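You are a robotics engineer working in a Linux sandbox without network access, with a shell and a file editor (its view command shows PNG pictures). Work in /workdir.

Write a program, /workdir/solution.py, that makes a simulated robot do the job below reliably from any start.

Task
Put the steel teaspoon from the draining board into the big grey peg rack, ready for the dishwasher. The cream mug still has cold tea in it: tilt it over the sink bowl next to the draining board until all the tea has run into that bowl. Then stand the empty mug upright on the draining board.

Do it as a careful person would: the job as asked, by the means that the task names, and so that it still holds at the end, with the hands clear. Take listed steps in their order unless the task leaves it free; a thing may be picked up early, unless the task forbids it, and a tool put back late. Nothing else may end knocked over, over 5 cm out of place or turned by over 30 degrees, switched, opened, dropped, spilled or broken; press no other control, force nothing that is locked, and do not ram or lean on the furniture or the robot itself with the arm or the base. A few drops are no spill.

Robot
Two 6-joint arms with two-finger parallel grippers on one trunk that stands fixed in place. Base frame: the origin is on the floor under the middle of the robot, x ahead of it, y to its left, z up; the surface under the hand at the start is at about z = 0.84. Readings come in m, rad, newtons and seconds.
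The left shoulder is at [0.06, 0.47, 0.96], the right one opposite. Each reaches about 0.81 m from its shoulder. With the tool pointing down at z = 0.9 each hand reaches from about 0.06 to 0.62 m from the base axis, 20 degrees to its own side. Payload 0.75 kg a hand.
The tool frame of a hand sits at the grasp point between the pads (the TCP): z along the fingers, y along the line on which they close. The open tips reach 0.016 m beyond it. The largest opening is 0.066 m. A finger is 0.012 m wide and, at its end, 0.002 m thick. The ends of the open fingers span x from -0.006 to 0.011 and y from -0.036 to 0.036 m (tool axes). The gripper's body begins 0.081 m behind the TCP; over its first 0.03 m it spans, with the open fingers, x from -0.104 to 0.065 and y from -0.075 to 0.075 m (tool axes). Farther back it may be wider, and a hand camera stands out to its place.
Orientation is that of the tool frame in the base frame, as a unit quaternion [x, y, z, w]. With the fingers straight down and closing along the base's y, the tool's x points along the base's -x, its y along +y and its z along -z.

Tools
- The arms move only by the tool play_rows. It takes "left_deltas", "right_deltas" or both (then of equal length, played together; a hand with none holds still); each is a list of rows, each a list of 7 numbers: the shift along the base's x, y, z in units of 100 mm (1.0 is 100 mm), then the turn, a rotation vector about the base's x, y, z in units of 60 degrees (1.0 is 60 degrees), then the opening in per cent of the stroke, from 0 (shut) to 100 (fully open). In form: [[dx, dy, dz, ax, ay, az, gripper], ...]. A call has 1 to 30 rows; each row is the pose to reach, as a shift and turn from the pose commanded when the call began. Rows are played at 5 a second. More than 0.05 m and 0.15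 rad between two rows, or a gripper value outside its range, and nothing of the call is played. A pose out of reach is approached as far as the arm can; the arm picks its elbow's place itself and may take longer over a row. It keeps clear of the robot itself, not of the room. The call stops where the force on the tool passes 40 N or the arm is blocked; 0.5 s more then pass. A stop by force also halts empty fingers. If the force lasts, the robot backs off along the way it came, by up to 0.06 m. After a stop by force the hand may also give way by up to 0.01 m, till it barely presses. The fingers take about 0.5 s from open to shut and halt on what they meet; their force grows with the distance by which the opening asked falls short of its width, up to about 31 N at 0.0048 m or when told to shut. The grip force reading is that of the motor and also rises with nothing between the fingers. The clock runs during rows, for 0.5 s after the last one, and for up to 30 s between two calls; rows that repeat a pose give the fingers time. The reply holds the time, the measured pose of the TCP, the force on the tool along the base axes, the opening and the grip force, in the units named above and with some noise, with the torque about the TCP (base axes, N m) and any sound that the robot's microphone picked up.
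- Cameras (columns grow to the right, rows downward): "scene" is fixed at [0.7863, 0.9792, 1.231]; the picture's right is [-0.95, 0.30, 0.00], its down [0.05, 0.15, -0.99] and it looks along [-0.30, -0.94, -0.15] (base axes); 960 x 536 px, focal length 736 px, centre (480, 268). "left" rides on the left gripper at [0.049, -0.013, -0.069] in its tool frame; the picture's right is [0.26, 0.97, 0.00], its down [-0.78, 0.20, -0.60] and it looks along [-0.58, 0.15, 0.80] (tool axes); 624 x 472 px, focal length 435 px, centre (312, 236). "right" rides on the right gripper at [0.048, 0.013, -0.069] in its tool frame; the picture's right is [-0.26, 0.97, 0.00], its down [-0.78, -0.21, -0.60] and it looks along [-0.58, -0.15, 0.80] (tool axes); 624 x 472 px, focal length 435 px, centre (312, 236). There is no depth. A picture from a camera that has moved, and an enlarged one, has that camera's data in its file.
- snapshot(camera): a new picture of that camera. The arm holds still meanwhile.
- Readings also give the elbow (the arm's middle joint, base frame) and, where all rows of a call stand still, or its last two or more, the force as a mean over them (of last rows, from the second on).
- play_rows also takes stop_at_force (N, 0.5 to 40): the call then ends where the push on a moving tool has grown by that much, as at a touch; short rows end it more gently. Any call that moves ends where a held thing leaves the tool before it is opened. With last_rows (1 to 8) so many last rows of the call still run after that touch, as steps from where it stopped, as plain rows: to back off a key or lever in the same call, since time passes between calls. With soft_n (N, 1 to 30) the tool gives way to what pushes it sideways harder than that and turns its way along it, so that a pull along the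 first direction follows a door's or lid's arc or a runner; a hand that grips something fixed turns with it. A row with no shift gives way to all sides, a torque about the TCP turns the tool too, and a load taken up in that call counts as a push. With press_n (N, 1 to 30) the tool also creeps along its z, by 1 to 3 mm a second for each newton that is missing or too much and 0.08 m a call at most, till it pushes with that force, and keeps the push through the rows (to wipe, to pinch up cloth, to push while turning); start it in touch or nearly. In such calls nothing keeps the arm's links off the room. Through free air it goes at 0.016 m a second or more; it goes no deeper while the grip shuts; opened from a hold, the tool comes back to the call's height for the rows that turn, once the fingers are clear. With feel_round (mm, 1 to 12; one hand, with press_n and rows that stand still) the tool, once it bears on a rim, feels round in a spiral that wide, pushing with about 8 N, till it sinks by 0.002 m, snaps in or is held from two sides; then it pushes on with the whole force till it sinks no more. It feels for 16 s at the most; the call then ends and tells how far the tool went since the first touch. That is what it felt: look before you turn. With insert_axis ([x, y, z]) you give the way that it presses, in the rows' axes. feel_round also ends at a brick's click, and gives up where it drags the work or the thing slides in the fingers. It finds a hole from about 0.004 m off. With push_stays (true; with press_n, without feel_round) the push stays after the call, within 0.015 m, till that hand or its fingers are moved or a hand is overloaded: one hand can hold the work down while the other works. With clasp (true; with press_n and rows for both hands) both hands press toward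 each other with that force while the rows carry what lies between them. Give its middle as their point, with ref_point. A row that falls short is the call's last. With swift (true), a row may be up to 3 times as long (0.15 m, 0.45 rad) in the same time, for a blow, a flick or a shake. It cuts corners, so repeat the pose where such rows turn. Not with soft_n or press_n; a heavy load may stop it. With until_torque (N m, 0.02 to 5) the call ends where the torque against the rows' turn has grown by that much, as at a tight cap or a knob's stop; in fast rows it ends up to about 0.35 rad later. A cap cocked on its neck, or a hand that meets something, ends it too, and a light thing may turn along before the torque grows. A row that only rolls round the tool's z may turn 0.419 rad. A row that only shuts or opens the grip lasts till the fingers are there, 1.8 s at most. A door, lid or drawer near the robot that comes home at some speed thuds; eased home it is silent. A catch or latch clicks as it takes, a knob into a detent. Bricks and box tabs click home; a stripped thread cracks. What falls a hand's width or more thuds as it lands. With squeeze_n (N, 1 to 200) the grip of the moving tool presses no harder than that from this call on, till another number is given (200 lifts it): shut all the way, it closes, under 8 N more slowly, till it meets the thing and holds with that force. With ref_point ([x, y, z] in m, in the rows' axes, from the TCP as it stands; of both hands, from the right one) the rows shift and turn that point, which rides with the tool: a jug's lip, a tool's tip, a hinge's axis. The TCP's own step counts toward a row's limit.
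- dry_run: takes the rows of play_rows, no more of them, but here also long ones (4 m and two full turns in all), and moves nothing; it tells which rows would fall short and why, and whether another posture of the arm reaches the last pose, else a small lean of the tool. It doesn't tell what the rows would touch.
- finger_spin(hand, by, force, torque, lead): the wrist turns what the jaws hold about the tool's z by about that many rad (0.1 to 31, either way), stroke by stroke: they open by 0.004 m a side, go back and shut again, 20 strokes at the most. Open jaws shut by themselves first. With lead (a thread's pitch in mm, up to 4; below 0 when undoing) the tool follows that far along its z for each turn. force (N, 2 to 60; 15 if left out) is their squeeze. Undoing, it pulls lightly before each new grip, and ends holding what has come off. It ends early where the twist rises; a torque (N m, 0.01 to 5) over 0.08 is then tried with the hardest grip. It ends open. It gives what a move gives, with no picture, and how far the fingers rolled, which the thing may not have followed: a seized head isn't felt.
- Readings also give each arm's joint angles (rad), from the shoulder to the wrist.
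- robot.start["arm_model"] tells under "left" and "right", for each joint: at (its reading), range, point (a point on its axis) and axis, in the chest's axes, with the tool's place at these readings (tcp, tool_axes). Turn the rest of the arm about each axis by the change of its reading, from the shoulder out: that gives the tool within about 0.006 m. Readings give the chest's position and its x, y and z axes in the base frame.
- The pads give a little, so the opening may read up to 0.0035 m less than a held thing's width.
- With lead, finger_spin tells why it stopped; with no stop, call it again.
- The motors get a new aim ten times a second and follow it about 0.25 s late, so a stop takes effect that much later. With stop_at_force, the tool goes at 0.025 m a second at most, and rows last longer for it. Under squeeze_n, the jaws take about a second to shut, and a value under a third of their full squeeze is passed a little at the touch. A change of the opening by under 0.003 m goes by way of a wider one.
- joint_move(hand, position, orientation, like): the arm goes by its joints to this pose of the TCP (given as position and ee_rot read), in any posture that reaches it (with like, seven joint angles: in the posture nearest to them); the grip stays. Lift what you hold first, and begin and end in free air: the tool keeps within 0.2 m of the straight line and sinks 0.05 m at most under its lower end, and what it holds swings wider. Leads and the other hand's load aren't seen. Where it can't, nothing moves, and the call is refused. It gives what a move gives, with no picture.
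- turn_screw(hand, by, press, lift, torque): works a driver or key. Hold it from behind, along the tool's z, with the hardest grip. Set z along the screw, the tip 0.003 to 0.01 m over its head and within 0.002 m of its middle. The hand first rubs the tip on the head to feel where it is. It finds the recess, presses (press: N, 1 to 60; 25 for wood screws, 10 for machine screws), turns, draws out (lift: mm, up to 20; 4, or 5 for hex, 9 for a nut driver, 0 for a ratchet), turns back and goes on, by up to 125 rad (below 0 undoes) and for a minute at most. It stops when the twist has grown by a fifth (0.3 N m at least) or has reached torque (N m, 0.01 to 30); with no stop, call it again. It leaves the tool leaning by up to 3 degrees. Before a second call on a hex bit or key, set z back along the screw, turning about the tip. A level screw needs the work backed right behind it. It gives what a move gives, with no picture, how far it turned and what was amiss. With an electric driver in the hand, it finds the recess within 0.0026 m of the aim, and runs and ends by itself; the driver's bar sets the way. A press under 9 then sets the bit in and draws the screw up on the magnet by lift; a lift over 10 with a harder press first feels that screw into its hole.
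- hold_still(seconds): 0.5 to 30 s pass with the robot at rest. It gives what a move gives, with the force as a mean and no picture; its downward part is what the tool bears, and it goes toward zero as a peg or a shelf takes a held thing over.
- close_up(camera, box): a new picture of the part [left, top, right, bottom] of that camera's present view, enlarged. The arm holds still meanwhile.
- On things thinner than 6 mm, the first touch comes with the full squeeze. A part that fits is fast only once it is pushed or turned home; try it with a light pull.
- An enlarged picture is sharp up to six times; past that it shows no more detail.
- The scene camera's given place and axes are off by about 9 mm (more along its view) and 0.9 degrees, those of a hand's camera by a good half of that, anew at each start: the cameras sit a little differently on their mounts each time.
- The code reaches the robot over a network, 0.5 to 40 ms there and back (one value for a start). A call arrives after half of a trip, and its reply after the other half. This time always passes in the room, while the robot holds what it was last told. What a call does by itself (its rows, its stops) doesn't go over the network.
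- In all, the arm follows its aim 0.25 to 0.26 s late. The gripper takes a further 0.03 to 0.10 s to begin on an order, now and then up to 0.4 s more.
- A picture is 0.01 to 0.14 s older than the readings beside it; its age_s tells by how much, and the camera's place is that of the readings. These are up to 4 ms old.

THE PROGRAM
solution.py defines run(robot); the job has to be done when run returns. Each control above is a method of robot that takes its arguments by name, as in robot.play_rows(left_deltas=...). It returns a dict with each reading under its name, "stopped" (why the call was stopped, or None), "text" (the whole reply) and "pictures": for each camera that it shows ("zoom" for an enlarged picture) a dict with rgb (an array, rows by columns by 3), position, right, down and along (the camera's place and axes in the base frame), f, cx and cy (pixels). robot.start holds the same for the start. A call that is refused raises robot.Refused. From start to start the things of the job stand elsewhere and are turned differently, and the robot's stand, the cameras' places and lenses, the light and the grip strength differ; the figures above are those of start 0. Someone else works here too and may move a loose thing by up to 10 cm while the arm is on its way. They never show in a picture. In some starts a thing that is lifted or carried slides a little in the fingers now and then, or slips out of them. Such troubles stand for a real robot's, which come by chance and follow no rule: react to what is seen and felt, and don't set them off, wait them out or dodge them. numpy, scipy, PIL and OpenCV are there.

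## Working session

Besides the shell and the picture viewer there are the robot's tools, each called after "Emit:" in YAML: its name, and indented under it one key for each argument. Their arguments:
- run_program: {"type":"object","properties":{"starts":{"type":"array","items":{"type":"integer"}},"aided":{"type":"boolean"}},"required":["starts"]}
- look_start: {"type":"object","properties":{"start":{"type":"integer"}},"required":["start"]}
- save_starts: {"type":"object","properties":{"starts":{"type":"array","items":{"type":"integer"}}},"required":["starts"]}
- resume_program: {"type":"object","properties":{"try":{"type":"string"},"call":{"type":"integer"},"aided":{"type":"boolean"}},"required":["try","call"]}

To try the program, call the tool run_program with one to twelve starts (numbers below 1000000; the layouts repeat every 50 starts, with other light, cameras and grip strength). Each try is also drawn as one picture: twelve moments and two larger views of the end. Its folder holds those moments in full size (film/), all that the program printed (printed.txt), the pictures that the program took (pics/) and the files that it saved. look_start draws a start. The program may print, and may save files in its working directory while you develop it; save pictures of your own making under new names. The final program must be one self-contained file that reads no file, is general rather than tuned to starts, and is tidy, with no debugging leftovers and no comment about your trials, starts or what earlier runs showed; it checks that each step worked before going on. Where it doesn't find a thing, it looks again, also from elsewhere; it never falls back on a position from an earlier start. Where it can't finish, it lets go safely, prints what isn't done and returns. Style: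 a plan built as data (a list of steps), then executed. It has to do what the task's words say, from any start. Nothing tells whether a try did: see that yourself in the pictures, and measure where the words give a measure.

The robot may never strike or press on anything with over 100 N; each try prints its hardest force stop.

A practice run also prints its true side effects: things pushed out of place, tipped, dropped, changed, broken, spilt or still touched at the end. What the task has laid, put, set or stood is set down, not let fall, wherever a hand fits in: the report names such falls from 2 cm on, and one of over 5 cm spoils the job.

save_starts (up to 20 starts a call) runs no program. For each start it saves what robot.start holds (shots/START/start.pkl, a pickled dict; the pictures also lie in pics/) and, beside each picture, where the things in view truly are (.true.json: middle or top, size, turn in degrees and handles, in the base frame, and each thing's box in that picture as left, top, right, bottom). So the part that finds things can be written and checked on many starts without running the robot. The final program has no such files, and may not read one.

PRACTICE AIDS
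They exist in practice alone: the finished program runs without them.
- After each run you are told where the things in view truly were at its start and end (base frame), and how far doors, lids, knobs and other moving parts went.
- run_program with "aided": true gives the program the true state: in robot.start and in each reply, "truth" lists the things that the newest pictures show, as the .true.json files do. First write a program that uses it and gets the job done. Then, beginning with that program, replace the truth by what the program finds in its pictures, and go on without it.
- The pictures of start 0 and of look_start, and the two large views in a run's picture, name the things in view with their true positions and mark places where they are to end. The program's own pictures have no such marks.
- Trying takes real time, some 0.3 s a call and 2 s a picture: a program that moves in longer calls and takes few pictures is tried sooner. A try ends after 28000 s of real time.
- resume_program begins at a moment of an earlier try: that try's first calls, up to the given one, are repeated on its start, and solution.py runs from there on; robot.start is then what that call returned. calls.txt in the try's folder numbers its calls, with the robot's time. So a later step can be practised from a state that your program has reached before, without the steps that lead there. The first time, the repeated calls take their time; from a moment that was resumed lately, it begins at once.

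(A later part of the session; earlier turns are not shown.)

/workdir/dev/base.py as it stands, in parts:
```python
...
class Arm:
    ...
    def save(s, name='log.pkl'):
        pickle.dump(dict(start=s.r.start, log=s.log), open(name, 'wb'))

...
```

```bash
cd /workdir; cat src/h_hand.py
```

```text
# ---------------------------------------------------------------- the right hand

STROKE, FULL_SQUEEZE = 0.066, 200  # m, N
FREE_Z = RIM_TOP + 0.035  # above this, the hand clears the rack and the mug
EMPTY_GAP = 0.0004  # shut fingers that are farther apart than this hold something
PLAY = np.array([0, 0.042, 0.014, 0, 0, 0])  # how far friction holds a rising joint back
SAG = np.array([0, 0.065, 0.043, 0, 0, 0])  # how far a joint gives way to a moment (rad per kg m)
STRENGTH = 1.15  # the moment (kg m) under which the shoulder can no longer rise
STRETCHED = 0.8  # with the elbow bent less than this, the joints' friction can read as a blow


def row(change, opening):
    return [*map(float, np.r_[change[3:] / 0.1, change[:3] / rad(60), 100 * opening / STROKE])]


def reading(reply, side="right"):
    return pose(reply[side + "_position"], Rotation.from_quat(reply[side + "_ee_rot"]).as_matrix())


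class Hand:
    """Moves the right hand and takes its pictures, both in the calibrated frame."""

    def __init__(self, robot):
        self.robot, self.arm = robot, Kinematics(robot.start, "right")
        self.offsets, self.stand, self.mount = np.zeros(6), np.eye(4), np.eye(4)  # calibration
        self.trim = np.zeros(6)  # what the soft joints need on top of their goal
        self.opening, self.squeeze, self.load, self.strength = STROKE, FULL_SQUEEZE, NO_LOAD, STRENGTH
        self.note(robot.start)
        self.camera = View(robot.start["pictures"]["right"]).without_fingers(self.read, STROKE)
        self.lens = inv(self.read) @ self.camera.T
        self.restart()

    def note(self, reply):
        self.reply, self.read = reply, reading(reply)
        self.joints, self.gap = self.arm.inverse(self.read), reply["right_finger_gap"]

    def restart(self):
        """Tell the arm outright to stay where it is, so that rows count from a known pose."""
        self.goal, self.rising = self.joints, np.zeros(6)
        self.aim = self.aim_for(self.goal)
        with contextlib.suppress(self.robot.Refused):
            self.note(self.robot.joint_move(
                hand="right", position=self.aim[:3, 3].tolist(),
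                orientation=Rotation.from_matrix(self.aim[:3, :3]).as_quat().tolist(),
                like=list(self.reply["right_joint angles"])))

    def aim_for(self, q):
        """The pose to ask for, so that the soft joints arrive at these angles."""
        elbow, _, _, load = self.arm.levers(self.arm.places(q, self.load))
        moments = self.load.mass * np.array([0, load, load - elbow, 0, 0, 0])
        return self.arm.forward(q + self.trim - self.rising * PLAY - moments * SAG)

    def pose_at(self, joints):
        return self.stand @ self.arm.forward(joints + self.offsets)

    def joints_for(self, T):
        return self.arm.inverse(inv(self.stand) @ T) - self.offsets

    def camera_at(self, joints, given):
        return self.pose_at(joints) @ inv(self.arm.forward(joints)) @ given @ self.mount

    @property
    def tool(self):
        """Where the tool is."""
        return self.pose_at(self.joints)

    @property
    def target(self):
        """Where the tool was last sent."""
        return self.pose_at(self.goal)

    @property
    def holding(self):
        return self.opening == 0 and self.gap > EMPTY_GAP

    def slack(self, T):
        return self.arm.slack(self.joints_for(T))

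    def bend(self, T):
        return self.arm.bend(self.joints_for(T))

    def send(self, path):
        """Play joint angles, a row each; gives why that was stopped, or None."""
        if min(map(self.arm.slack, path)) < -0.1:
            raise Trouble("a pose is out of the arm's reach")
        aims = [self.aim]
        for q in path:
            self.rising = np.where(np.abs(q - self.goal) > 3e-4, q < self.goal, self.rising)
            spare = self.strength - self.arm.levers(self.arm.places(q, self.load)) @ (*ARM_MASSES, self.load.mass)
            rows = int(max(self.goal[1] - q[1], 0) / (0.2 * max(spare, 0.02))) + 1
            for part in np.linspace(self.goal, q, rows + 1)[1:]:
                aims += line(aims[-1], self.aim_for(part), 0.048, 0.145)
            self.goal = q
        for k in range(1, len(aims), 30):
            batch = aims[k:k + 30]
            rows = [row(difference(aim, self.aim), self.opening) for aim in batch]
            self.note(self.robot.play_rows(right_deltas=rows, squeeze_n=self.squeeze))
            self.aim = batch[-1]
            if why := self.reply["stopped"]:
                self.restart()
                return why
        return None

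    def play(self, path, stops=0):
        """Follow joint angles. Through free air, so many stops of the stretched arm are passed."""
        held = self.holding
        while why := self.send(path):
            reached = np.linalg.norm(np.array(path) - self.joints, axis=1).argmin()
            if "left the tool" in why:
                raise Trouble(why)
            if self.load.mass and path[-1][1] < self.joints[1] - 0.03:
                self.strength -= 0.02
            if not stops or "limit" not in why or self.arm.bend(self.joints) > STRETCHED:
                raise Trouble(why)
            path, stops = path[min(reached + 2, len(path) - 1):], stops - 1
        if held and not self.holding:
            raise Trouble("the fingers are empty")

    def follow(self, poses, stops=0):
        self.play([self.joints_for(T) for T in poses], stops)

    def slide(self, T, step=0.015):
        """Go straight to a pose."""
        self.follow(line(self.target, T, step))

    def touch_down(self, T):
        """Lower the tool toward a pose until it bears on something. False if it never does."""
        for step in line(self.target, T, 0.003):
            before = self.tool[2, 3]
            self.follow([step])
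            lag = self.tool[2, 3] - step[2, 3]
            if lag > 0.009 or (lag > 0.0045 and before - self.tool[2, 3] < 0.0008):
                return True
        return False

    def headroom(self, T):
        """How far the whole hand is above the height at which it clears everything."""
        return apply(T, hand_points(self.opening))[:, 2].min() - FREE_Z

    def swing(self, T):
        """Go to a pose by the joints, keeping high on the way."""
        last = self.joints_for(T)
        steps = int(np.abs((last - self.goal) / (0.05, 0.05, 0.07, 0.1, 0.1, 0.13)).max()) + 1
        path = list(np.linspace(self.goal, last, steps + 1))
        ends = self.headroom(self.target), self.headroom(T)
        for k, q in enumerate(path):
            wanted = min(0, ends[0] + 0.012 * k, ends[1] + 0.012 * (steps - k))
            raised = self.joints_for(lifted(self.pose_at(q), wanted - self.headroom(self.pose_at(q))))
            if self.headroom(self.pose_at(q)) < wanted and self.arm.slack(raised) > 0:
                path[k] = raised
        self.play([*path[1:], last, last], stops=2)

    def rise(self):
        """Lift the hand clear, drawing it in where the arm is too short for that."""
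        T = self.target
        inward = unit((self.arm.shoulder - T[:3, 3]) * (1, 1, 0))
        for _ in range(30):
            if self.headroom(T) >= 0:
                break
            T = lifted(T, 0.008)
            while self.bend(T) < 0.3:
                T = shift(*0.002 * inward) @ T
        self.follow(line(self.target, T, 0.008), stops=2)

    def settle(self, T, tolerance=0.002):
        """Work off the joints' lag at a pose, the shoulder always arriving from above."""
        wanted = self.joints_for(T)
        for _ in range(5):
            self.play([wanted - 0.4 * PLAY] * 2 + [wanted] * 3, stops=1)
            if np.linalg.norm(difference(self.tool, T) * (0.1, 0.1, 0.1, 1, 1, 1)) < tolerance:
                break
            self.trim = np.clip(self.trim + 0.8 * (wanted - self.joints), -0.08, 0.08)

    def wait(self, rows):
        self.play([self.goal] * rows)

    def grip(self, opening, rows=4, squeeze=FULL_SQUEEZE):
        self.opening, self.squeeze = opening, squeeze
        self.wait(rows)

    def look(self):
        view = View(self.robot.snapshot(camera="right")["pictures"]["right"])
        view.T = self.camera_at(self.joints, view.given)
        return view.without_fingers(self.tool, self.gap)

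    def facing(self, point, distance, heading=0.0, lean=0.0, roll=0.0):
        """The tool's pose from which the camera sees a point between the open fingers."""
        T = tool_pose((0, 0, 0), heading, lean, roll)
        ahead = apply(T @ self.lens, distance * unit(np.array([0.05, -0.08, 1])))
        return shift(*(point - ahead)) @ T

    def shown(self, T, points):
        """The share of these points that the camera would see past the open fingers."""
        return self.camera.at(T @ self.lens).shows_points(points).mean()

    def viewpoint(self, points, distance, slope):
        """A handy pose for looking down at points; slope is the gaze's (x, y) per metre of drop."""
        middle, gaze, options = (points.min(0) + points.max(0)) / 2, unit(np.r_[slope, -1.0]), []
        bearing = self.arm.bearing(middle)
        for heading, lean, roll in itertools.product(range(-90, 91, 30), (-15, 0, 15, 30, 45),
                                                     range(0, 360, 20)):
            T = self.facing(middle, distance, bearing + rad(heading), rad(lean), rad(roll))
            askew = np.arccos(np.clip((T @ self.lens)[:3, 2] @ gaze, -1, 1))
            if askew < 0.8:
                lift = max(-self.headroom(T), 0)
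                T = lifted(T, lift)
                if self.slack(T) > 0.06:
                    way = np.abs(self.joints_for(T) - self.goal).sum()
                    options.append((askew + 0.04 * way + 5 * lift - 2 * self.shown(T, points), T))
        if not options:
            raise Trouble("no place to look from")
        return min(options, key=first)[1]

    def look_at(self, points, distance, slope):
        self.swing(self.viewpoint(points, distance, slope))
        return self.look()

    def calibrate(self, sightings):
        """Fit the joints' offsets, the arm's stand and the camera's mount to sightings of the rack.

        A sighting is (joint angles, camera pose as read, camera pose in the rack's frame).
        Gives the rack's pose and each sighting's misfit, below 1 for a good one.
        """
        likely = np.r_[rad([0.4, 0.4, 4, 4, 4]), rad([0.4] * 3), [0.005] * 3, rad([0.6] * 2), 0.003]
        shoulder = shift(*self.arm.shoulder)

        def misses(x):
            self.offsets, self.mount = np.r_[0, x[:5]], twist(x[5:11])
            self.stand = shoulder @ twist(np.r_[x[11:13], 0, 0, 0, x[13]]) @ inv(shoulder)
            rows = [difference(self.camera_at(joints, given), flat(*x[14:]) @ seen)
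                    for joints, given, seen in sightings]
            return np.r_[np.ravel(rows / np.repeat([rad(0.06), 0.0005], 3)), x[:14] / likely]

        rack = sightings[-1][1] @ inv(sightings[-1][2])
        best = np.r_[np.zeros(14), apply(rack, RACK_FLOOR * UP)[:2], yaw_of(rack)]
        for loss in ("soft_l1", "cauchy"):
            best = least_squares(misses, best, loss=loss, f_scale=3, x_scale=0.01).x
        return flat(*best[14:]), np.sqrt((misses(best)[:-14].reshape(-1, 6) ** 2).mean(1)) / 2
```

View /workdir/runs/071_start222/film.png

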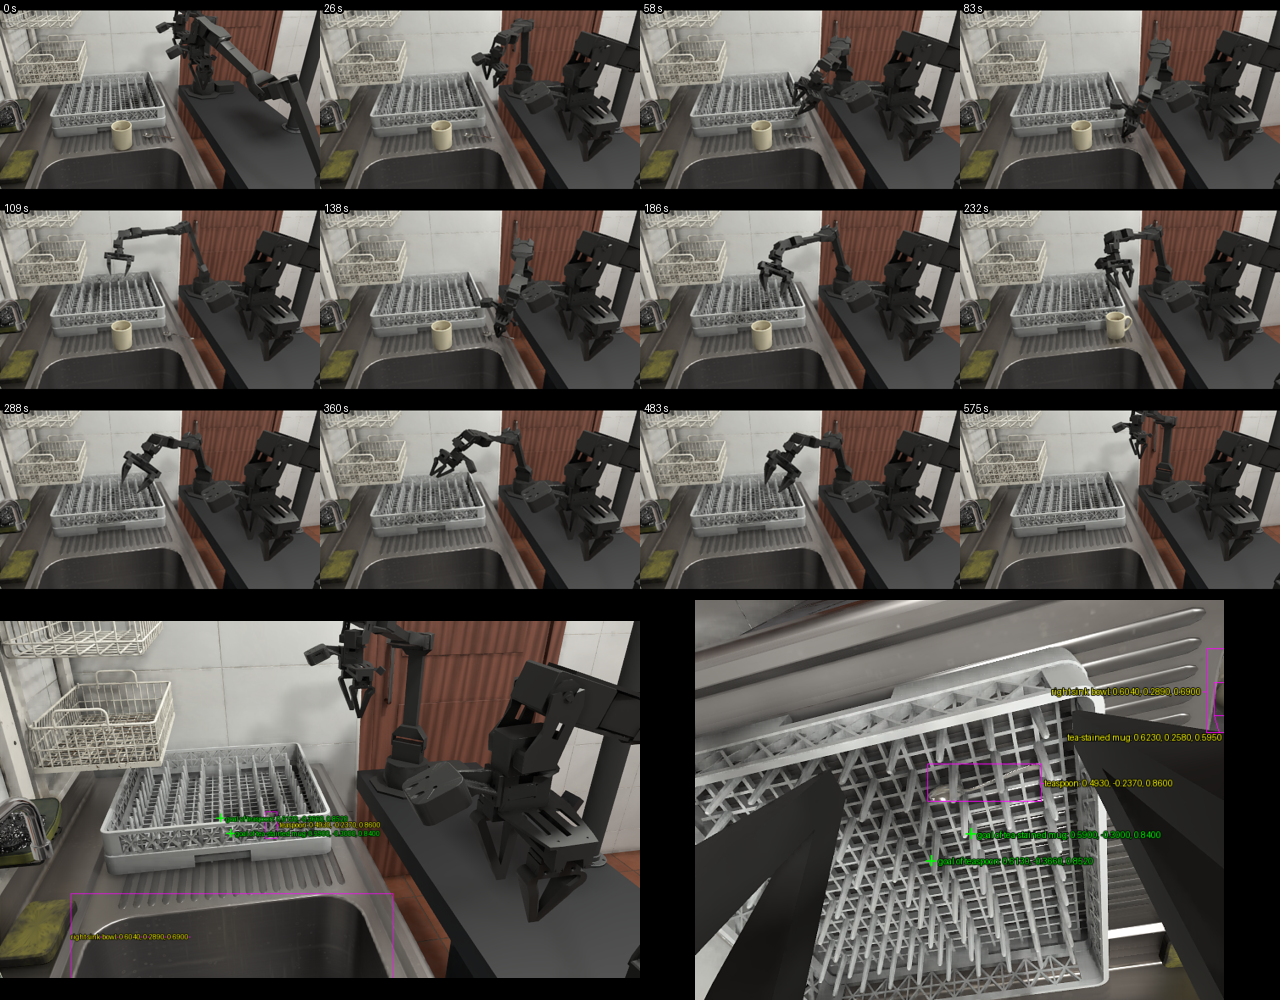

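Emit:
run_program:
  starts: [40,41,42,43,44,45,46,47,48,49]
  aided: false

```text
start 40: the program ran to its end; ended at 240 s after 131 calls; force stops 0; side effects: none; picture: runs/072_start40/film.png
truly, at the start (base frame, m): teaspoon middle [0.409, -0.029, 0.846], turned -96.0 degrees; grey peg rack top [0.584, -0.366, 0.852], turned -90.0 degrees; tea-stained mug middle [0.566, -0.031, 0.887], turned 19.0 degrees; right sink bowl middle [0.603, 0.289, 0.69], turned -90.0 degrees; draining board top [0.59, -0.3, 0.84], turned -90.0 degrees; grey peg rack middle [0.584, -0.366, 0.891], turned -90.0 degrees
truly, at the end (base frame, m): teaspoon middle [0.51, -0.248, 0.86], turned -90.0 degrees; grey peg rack top [0.584, -0.366, 0.852], turned -90.0 degrees; tea-stained mug middle [0.453, -0.034, 0.887], turned 27.0 degrees; right sink bowl middle [0.603, 0.289, 0.69], turned -90.0 degrees; draining board top [0.59, -0.3, 0.84], turned -90.0 degrees; grey peg rack middle [0.584, -0.366, 0.891], turned -90.0 degrees
Done.

start 41: the program ran to its end; ended at 218 s after 123 calls; force stops 0; side effects: none; picture: runs/072_start41/film.png
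truly, at the start (base frame, m): teaspoon middle [0.371, -0.082, 0.846], turned -66.0 degrees; grey peg rack top [0.612, -0.416, 0.852], turned -90.0 degrees; tea-stained mug middle [0.527, -0.082, 0.887], turned -34.0 degrees; right sink bowl middle [0.603, 0.239, 0.69], turned -90.0 degrees; draining board top [0.59, -0.35, 0.84], turned -90.0 degrees; dishwasher power key middle [0.312, -0.277, 0.776], slid to -0.0 (shut 0.0, open 0.002)
truly, at the end (base frame, m): teaspoon middle [0.54, -0.29, 0.86], turned -90.0 degrees; grey peg rack top [0.611, -0.417, 0.852], turned -90.0 degrees; tea-stained mug middle [0.445, -0.093, 0.887], turned 12.0 degrees; right sink bowl middle [0.603, 0.239, 0.69], turned -90.0 degrees; draining board top [0.59, -0.35, 0.84], turned -90.0 degrees; dishwasher power key middle [0.312, -0.277, 0.776], slid to -0.0 (shut 0.0, open 0.002)
truly, parts that move: dishwasher power key slides from 0 (shut) to 2 (open) mm: -0 at the start, -0 to -0 on the way, -0 at the end; dishwasher start key slides from 0 (shut) to 2 (open) mm: -0 at the start, -0 to -0 on the way, -0 at the end
Done.

start 42: the program ran to its end; ended at 240 s after 136 calls; force stops 0; side effects: none; picture: runs/072_start42/film.png
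truly, at the start (base frame, m): teaspoon middle [0.414, -0.09, 0.846], turned -90.0 degrees; grey peg rack top [0.628, -0.416, 0.852], turned -90.0 degrees; tea-stained mug middle [0.495, -0.074, 0.887], turned -76.0 degrees; right sink bowl middle [0.603, 0.239, 0.69], turned -90.0 degrees; draining board top [0.59, -0.35, 0.84], turned -90.0 degrees
truly, at the end (base frame, m): teaspoon middle [0.554, -0.349, 0.86], turned -91.0 degrees; grey peg rack top [0.628, -0.416, 0.852], turned -90.0 degrees; tea-stained mug middle [0.422, -0.102, 0.887], turned -171.0 degrees; right sink bowl middle [0.603, 0.239, 0.69], turned -90.0 degrees; draining board top [0.59, -0.35, 0.84], turned -90.0 degrees
Done.

start 43: the program ran to its end; ended at 219 s after 127 calls; force stops 0; side effects: none; picture: runs/072_start43/film.png
truly, at the start (base frame, m): teaspoon middle [0.332, -0.132, 0.846], turned 155.0 degrees; grey peg rack top [0.569, -0.466, 0.852], turned -90.0 degrees; tea-stained mug middle [0.482, -0.127, 0.887], turned -79.0 degrees; right sink bowl middle [0.554, 0.189, 0.69], turned -90.0 degrees; draining board top [0.54, -0.4, 0.84], turned -90.0 degrees; grey peg rack middle [0.569, -0.466, 0.891], turned -90.0 degrees
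truly, at the end (base frame, m): teaspoon middle [0.494, -0.29, 0.86], turned 180.0 degrees; grey peg rack top [0.569, -0.466, 0.852], turned -90.0 degrees; tea-stained mug middle [0.355, -0.146, 0.887], turned -177.0 degrees; right sink bowl middle [0.554, 0.189, 0.69], turned -90.0 degrees; draining board top [0.54, -0.4, 0.84], turned -90.0 degrees
Done.

start 44: the program ran to its end; ended at 226 s after 127 calls; force stops 0; side effects: none; picture: runs/072_start44/film.png
truly, at the start (base frame, m): teaspoon middle [0.393, -0.076, 0.846], turned 89.0 degrees; grey peg rack top [0.623, -0.416, 0.852], turned -90.0 degrees; tea-stained mug middle [0.476, -0.088, 0.887], turned 90.0 degrees; right sink bowl middle [0.603, 0.239, 0.69], turned -90.0 degrees; draining board top [0.59, -0.35, 0.84], turned -90.0 degrees
truly, at the end (base frame, m): teaspoon middle [0.502, -0.241, 0.86], turned -1.0 degrees; grey peg rack top [0.623, -0.416, 0.852], turned -90.0 degrees; tea-stained mug middle [0.433, -0.08, 0.887], turned 81.0 degrees; right sink bowl middle [0.603, 0.239, 0.69], turned -90.0 degrees; draining board top [0.59, -0.35, 0.84], turned -90.0 degrees
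Done.

start 45: the program ran to its end; ended at 245 s after 138 calls; force stops 0; side effects: none; picture: runs/072_start45/film.png
truly, at the start (base frame, m): teaspoon middle [0.37, -0.109, 0.847], turned -90.0 degrees; grey peg rack top [0.584, -0.433, 0.852], turned -90.0 degrees; tea-stained mug middle [0.514, -0.101, 0.887], turned -16.0 degrees; right sink bowl middle [0.603, 0.239, 0.69], turned -90.0 degrees; draining board top [0.59, -0.35, 0.84], turned -90.0 degrees
truly, at the end (base frame, m): teaspoon middle [0.511, -0.258, 0.86], turned 0.0 degrees; grey peg rack top [0.585, -0.433, 0.852], turned -90.0 degrees; tea-stained mug middle [0.453, -0.117, 0.887], turned -2.0 degrees; right sink bowl middle [0.603, 0.239, 0.69], turned -90.0 degrees; draining board top [0.59, -0.35, 0.84], turned -90.0 degrees
Done.

start 46: the program ran to its end; ended at 285 s after 162 calls; force stops 0; side effects: none; picture: runs/072_start46/film.png
truly, at the start (base frame, m): teaspoon middle [0.434, -0.04, 0.846], turned -90.0 degrees; grey peg rack top [0.648, -0.366, 0.852], turned -90.0 degrees; tea-stained mug middle [0.53, -0.05, 0.887], turned -9.0 degrees; right sink bowl middle [0.654, 0.289, 0.69], turned -90.0 degrees; draining board top [0.64, -0.3, 0.84], turned -90.0 degrees
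truly, at the end (base frame, m): teaspoon middle [0.512, -0.243, 0.86], turned -95.0 degrees; grey peg rack top [0.648, -0.366, 0.852], turned -90.0 degrees; tea-stained mug middle [0.493, -0.044, 0.887], turned 2.0 degrees; right sink bowl middle [0.654, 0.289, 0.69], turned -90.0 degrees; draining board top [0.64, -0.3, 0.84], turned -90.0 degrees
truly, parts that move: dishwasher door turns from 0 (shut) to 90 (open) degrees: 0 at the start, 0 to 0 on the way, 0 at the end
Could not pick up the spoon: stopped in row 7 (right hand): the held thing left the tool; the commanded pose is now the measured one
Done.

start 47: the program ran to its end; ended at 310 s after 172 calls; force stops 0; side effects: none; picture: runs/072_start47/film.png
truly, at the start (base frame, m): teaspoon middle [0.395, -0.052, 0.845], turned 17.0 degrees; grey peg rack top [0.625, -0.416, 0.852], turned -90.0 degrees; tea-stained mug middle [0.568, -0.097, 0.887], turned 168.0 degrees; right sink bowl middle [0.603, 0.239, 0.69], turned -90.0 degrees
truly, at the end (base frame, m): teaspoon middle [0.498, -0.245, 0.86], turned -2.0 degrees; grey peg rack top [0.625, -0.416, 0.852], turned -90.0 degrees; tea-stained mug middle [0.406, -0.102, 0.887], turned -177.0 degrees; right sink bowl middle [0.603, 0.239, 0.69], turned -90.0 degrees; draining board top [0.59, -0.35, 0.84], turned -90.0 degrees
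Could not pick up the mug: the mug has slid in the fingers
Done.

start 48: the program ran to its end; ended at 240 s after 132 calls; force stops 0; side effects: none; picture: runs/072_start48/film.png
truly, at the start (base frame, m): teaspoon middle [0.403, -0.028, 0.847], turned 178.0 degrees; grey peg rack top [0.63, -0.366, 0.852], turned -90.0 degrees; tea-stained mug middle [0.572, -0.025, 0.887], turned 113.0 degrees; right sink bowl middle [0.604, 0.289, 0.69], turned -90.0 degrees; draining board top [0.59, -0.3, 0.84], turned -90.0 degrees
truly, at the end (base frame, m): teaspoon middle [0.556, -0.339, 0.86], turned 90.0 degrees; grey peg rack top [0.63, -0.366, 0.852], turned -90.0 degrees; tea-stained mug middle [0.418, -0.023, 0.887], turned 111.0 degrees; right sink bowl middle [0.604, 0.289, 0.69], turned -90.0 degrees; draining board top [0.59, -0.3, 0.84], turned -90.0 degrees
Done.

start 49: the program ran to its end; ended at 428 s after 285 calls; force stops 0; side effects: none; picture: runs/072_start49/film.png
truly, at the start (base frame, m): teaspoon middle [0.352, -0.09, 0.846], turned -90.0 degrees; grey peg rack top [0.566, -0.416, 0.852], turned -90.0 degrees; tea-stained mug middle [0.559, -0.073, 0.887], turned 79.0 degrees; right sink bowl middle [0.554, 0.239, 0.69], turned -90.0 degrees; draining board top [0.54, -0.35, 0.84], turned -90.0 degrees
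truly, at the end (base frame, m): grey peg rack top [0.566, -0.416, 0.852], turned -90.0 degrees; tea-stained mug middle [0.375, -0.076, 0.887], turned 92.0 degrees; right sink bowl middle [0.554, 0.239, 0.69], turned -90.0 degrees; draining board top [0.54, -0.35, 0.84], turned -90.0 degrees; grey peg rack middle [0.566, -0.416, 0.891], turned -90.0 degrees
Could not pick up the spoon: stopped in row 7 (right hand): the held thing left the tool; the commanded pose is now the measured one
Could not pick up the spoon: the spoon is not to be seen
Could not pick up the spoon: the spoon is not to be seen
Could not pick up the spoon: the spoon is not to be seen
Could not pick up the spoon: the spoon is not to be seen
Could not pick up the spoon: the spoon is not to be seen
Not done: pick up the spoon; lay the spoon in the rack; see that the spoon is in the rack
```

View /workdir/runs/072_start49/film.png

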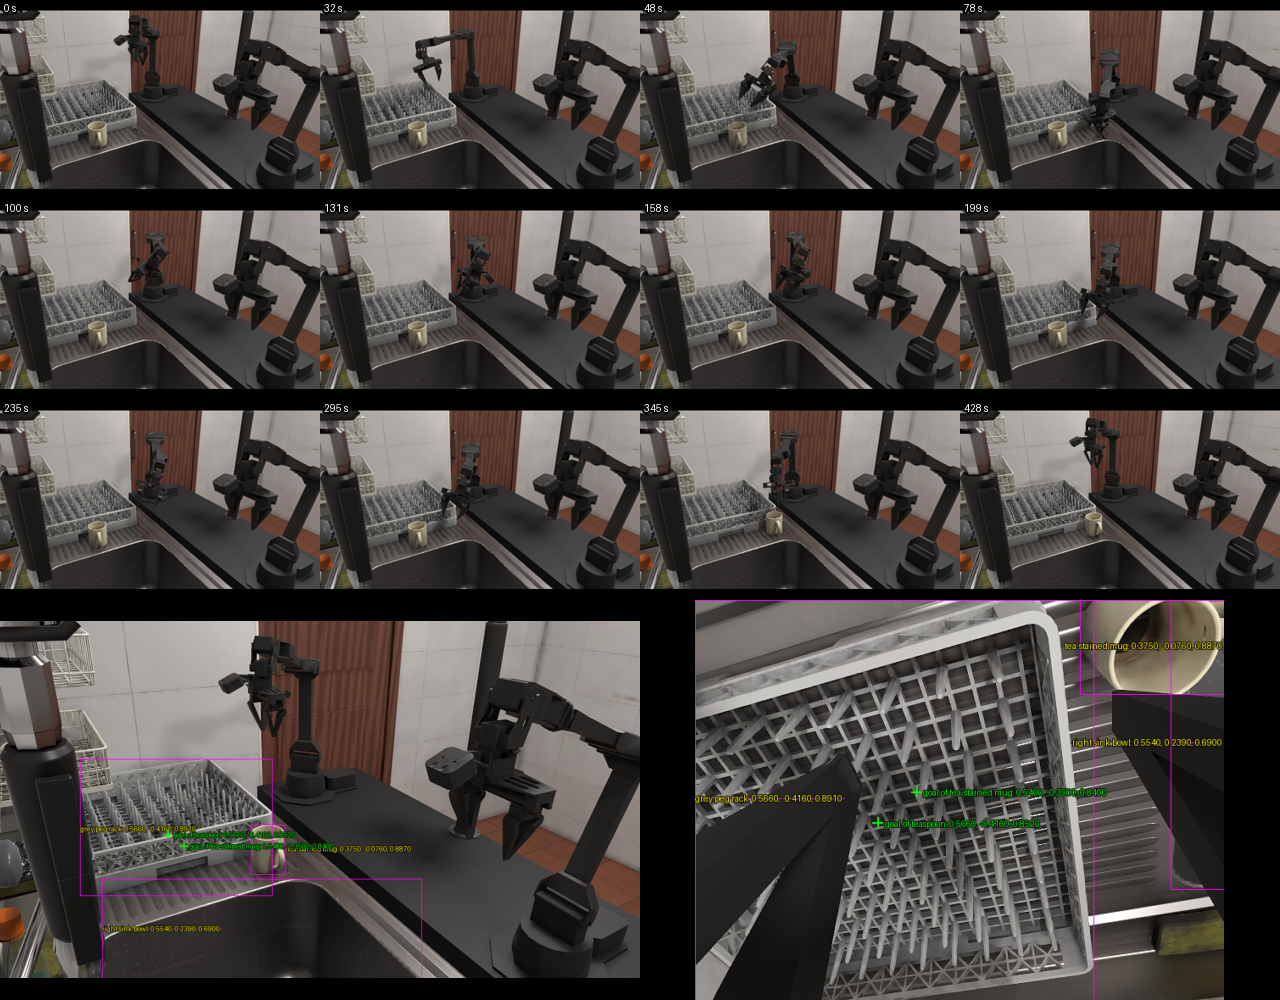

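```bash
cd /workdir; sed -n 30,110p runs/072_start49/calls.txt | paste - - - | cut -c1-150; ls runs/072_start49/pics | head -80 | paste - - - - - -; cat src/m_survey.py
```

```text
30 53.1 s snapshot	31 60.9 s play_rows	32 63.8 s play_rows
33 64.9 s play_rows	34 67.0 s play_rows	35 68.5 s play_rows
36 70.0 s play_rows	37 70.1 s snapshot	38 71.2 s play_rows
39 71.9 s play_rows	40 72.6 s play_rows	41 73.3 s play_rows
42 74.0 s play_rows	43 75.4 s play_rows	44 76.5 s play_rows
45 77.2 s play_rows	46 77.9 s play_rows	47 78.6 s play_rows
48 79.9 s play_rows	49 81.9 s play_rows	50 83.0 s play_rows
51 84.9 s play_rows	52 87.7 s play_rows	53 88.4 s joint_move
54 90.5 s play_rows	55 91.6 s play_rows	56 93.1 s play_rows
57 99.7 s play_rows	58 100.4 s play_rows	59 100.4 s snapshot
60 103.6 s play_rows	61 103.6 s snapshot	62 104.8 s play_rows
63 104.8 s snapshot	64 107.6 s play_rows	65 107.6 s snapshot
66 109.6 s play_rows	67 109.6 s snapshot	68 111.8 s play_rows
69 111.8 s snapshot	70 114.7 s play_rows	71 114.8 s snapshot
72 116.7 s play_rows	73 116.7 s snapshot	74 120.0 s play_rows
75 120.0 s snapshot	76 123.1 s play_rows	77 123.2 s snapshot
78 125.7 s play_rows	79 125.7 s snapshot	80 128.2 s play_rows
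81 128.2 s snapshot	82 131.4 s play_rows	83 131.4 s snapshot
84 133.8 s play_rows	85 133.8 s snapshot	86 137.1 s play_rows
87 137.1 s snapshot	88 139.0 s play_rows	89 139.7 s play_rows
90 140.6 s play_rows	91 143.0 s play_rows	92 143.0 s snapshot
93 146.2 s play_rows	94 146.2 s snapshot	95 147.5 s play_rows
96 147.5 s snapshot	97 150.2 s play_rows	98 150.2 s snapshot
99 152.2 s play_rows	100 152.2 s snapshot	101 154.4 s play_rows
102 154.4 s snapshot	103 157.6 s play_rows	104 157.6 s snapshot
105 160.1 s play_rows	106 160.1 s snapshot	107 162.7 s play_rows
108 162.7 s snapshot	109 164.8 s play_rows	110 164.9 s snapshot
000_left.json	000_left.png	000_right.json	000_right.png	000_scene.json	000_scene.png
003_right.json	003_right.png	006_right.json	006_right.png	008_right.json	008_right.png
011_right.json	011_right.png	013_right.json	013_right.png	017_right.json	017_right.png
020_right.json	020_right.png	023_right.json	023_right.png	025_right.json	025_right.png
028_right.json	028_right.png	030_right.json	030_right.png	033_right.json	033_right.png
035_right.json	035_right.png	037_right.json	037_right.png	046_right.json	046_right.png
073_right.json	073_right.png	075_right.json	075_right.png	077_right.json	077_right.png
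080_right.json	080_right.png	082_right.json	082_right.png	084_right.json	084_right.png
087_right.json	087_right.png	089_right.json	089_right.png	091_right.json	091_right.png
094_right.json	094_right.png	096_right.json	096_right.png	098_right.json	098_right.png
101_right.json	101_right.png	103_right.json	103_right.png	105_right.json	105_right.png
111_right.json	111_right.png	113_right.json	113_right.png	116_right.json	116_right.png
118_right.json	118_right.png	120_right.json	120_right.png	122_right.json	122_right.png
125_right.json	125_right.png				
# ---------------------------------------------------------------- looking for things

LOOKOUTS = [(0.30, -0.22, 1.15), (0.24, -0.12, 1.15), (0.36, -0.32, 1.15), (0.22, -0.32, 1.15)]
# Heading, lean and roll (degrees) of the tool for the calibration's pictures.
CALIBRATION_VIEWS = [(0, 0, 0), (0, 15, 60), (90, 45, -150), (60, 35, 180), (-60, 30, -120),
                     (-30, -15, -120), (-30, 45, 150), (70, 0, 0), (30, 30, -150), (-30, 20, -90)]

# A thing is sought at spots given in the frame of another, and from the given slopes of the gaze.
Thing = namedtuple("Thing", "name find in_place points beside spots slopes")
SINK = Thing("sink", find_sink, None, SINK_LINE[1:-1], "rack",
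             [(-0.24, 0.42), (-0.3, 0.46), (-0.16, 0.4), (-0.22, 0.52)],
             [(0, 0), (0, 0.5), (-0.2, 0.2), (0.1, -0.3)])
MUG = Thing("mug", find_mug, mug_in_place, MUG_POINTS[MUG_POINTS[:, 2] > BOARD_Z + 0.05], "sink",
            [(0.19, -0.06), (0.07, -0.06), (0.29, -0.06)],
            [(0.35, 0), (0, 0), (0.1, 0.3), (0.1, -0.3)])
SPOON = Thing("spoon", find_spoon, spoon_in_place, SPOON_POINTS, "sink",
              [(0.04, -0.06), (0.14, -0.07), (0.02, -0.1), (0.24, -0.07)],
              [(0.1, -0.25), (0, 0), (0.3, -0.1), (-0.2, -0.1)])


@dataclasses.dataclass
class Scene:
    """Poses of the things as last seen, and what is planned for the one in the hand."""

    rack: np.ndarray = None
    sink: np.ndarray = None
    mug: np.ndarray = None
    spoon: np.ndarray = None
    spoon_in_hand: np.ndarray = None
    doubted: np.ndarray = None
    glides: int = 0
    pour: Pour = None
    put_back: callable = None


def apart(A, B, points):
    return np.linalg.norm(apply(A, points) - apply(B, points), axis=1).max()


def stands_on_board(scene):
    x, y = (inv(scene.sink) @ scene.mug)[:2, 3]
    return x > 0.052 and y < BOARD_END - 0.03


def unhidden(view, scene, thing):
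    """The view without the rack, and without the mug where that may hide the thing."""
    bodies = [apply(scene.rack, RACK_CORNERS)]
    if thing is SPOON:
        bodies.append(apply(scene.mug, MUG_POINTS))
    return view.without(*bodies)


def locate(hand, scene, thing):
    """Look round until pictures from different places agree on the thing's pose."""
    guess, views, spots = getattr(scene, thing.name), [], itertools.cycle(thing.spots)
    for slope in 3 * thing.slopes:
        if guess is None:
            area = ring(0.08, thing.points[:, 2].mean(), 12) + (*next(spots), 0)
            view = hand.look_at(apply(getattr(scene, thing.beside), area), 0.3, slope)
        else:
            view = hand.look_at(apply(guess, thing.points), 0.24, slope)
        view = unhidden(view, scene, thing)
        found, trust = thing.find([view], scene)
        if views and np.linalg.norm(found[:3, 3] - guess[:3, 3]) < 0.012:
            views.append(view)
            guess, trust = thing.find(views[-3:], scene)
            if trust >= 1:
                setattr(scene, thing.name, guess)
                return
        else:
            guess, views = (found, [view]) if trust >= 0.8 else (None, [])
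    raise Trouble(f"the {thing.name} is not to be seen")


def confirm(hand, scene, thing):
    """A last look before the fingers close in, unless the thing was doubted and found there again."""
    place = getattr(scene, thing.name)
    if scene.doubted is None or apart(place, scene.doubted, thing.points) > 0.01:
        if not thing.in_place(hand.look(), place):
            scene.doubted = place
            raise Trouble(f"the {thing.name} has moved")
```

```bash
cd /workdir; python3 -c "
from PIL import Image
n=['033','035','037','046','073','075','077','080','082','084','087','089']
W,H=468,354
im=Image.new('RGB',(W*4,H*3))
for k,a in enumerate(n):
    im.paste(Image.open(f'runs/072_start49/pics/{a}_right.png').resize((W,H)),((k%4)*W,(k//4)*H))
im.save('dev/m49.png')
"
```

```text
(no output)
```

View /workdir/dev/m49.png

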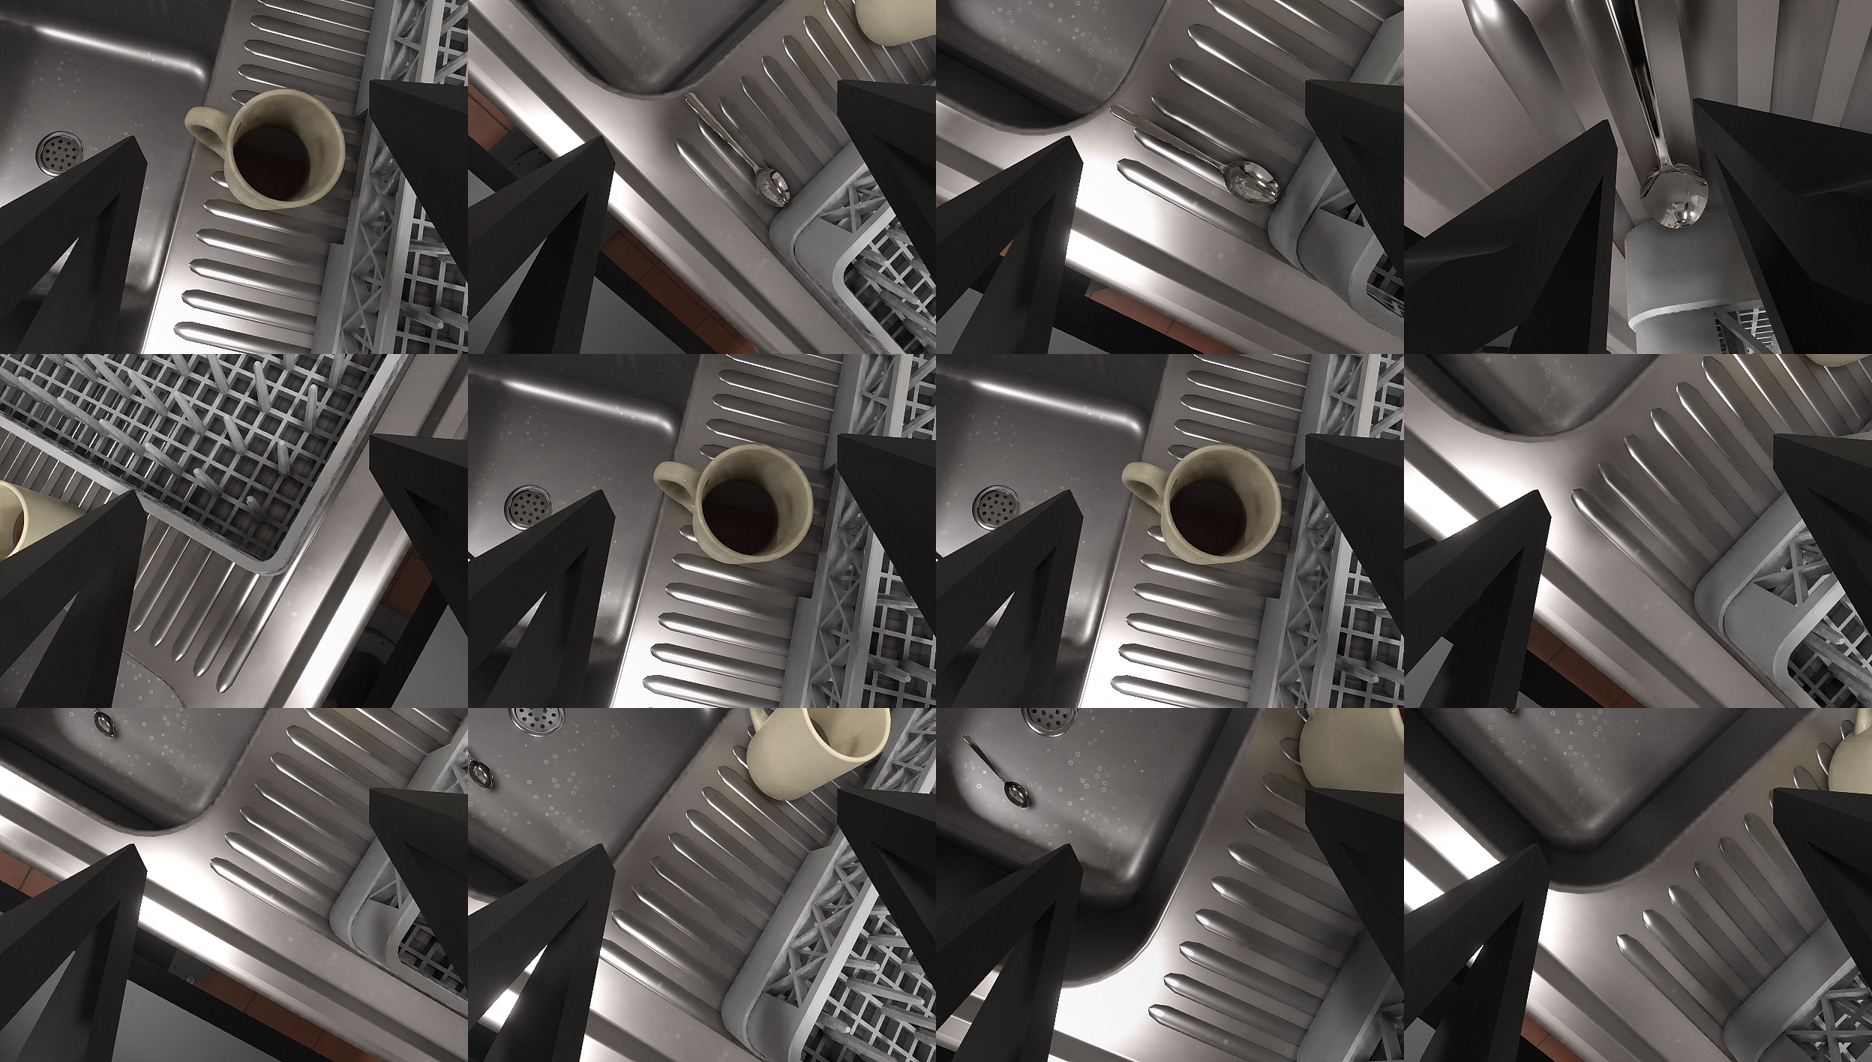

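```bash
cd /workdir; python3 -c "
from PIL import Image, ImageDraw
import glob
W,H=400,302
im=Image.new('RGB',(W*5,H*2))
for k,s in enumerate(range(40,50)):
    p=sorted(glob.glob(f'runs/072_start{s}/pics/*_right.png'))[-1]
    t=Image.open(p).resize((W,H)); ImageDraw.Draw(t).text((4,4),str(s),fill=(255,255,0))
    im.paste(t,((k%5)*W,(k//5)*H))
im.save('dev/m72_mugs.png')
W,H=640,400
im=Image.new('RGB',(W*3,H*3))
for k,s in enumerate(range(40,49)):
    t=Image.open(f'runs/072_start{s}/film.png').crop((640,600,1280,1000)); ImageDraw.Draw(t).text((4,4),str(s),fill=(255,255,0))
    im.paste(t,((k%3)*W,(k//3)*H))
im.save('dev/m72_ends.png')
"
```

```text
(no output)
```

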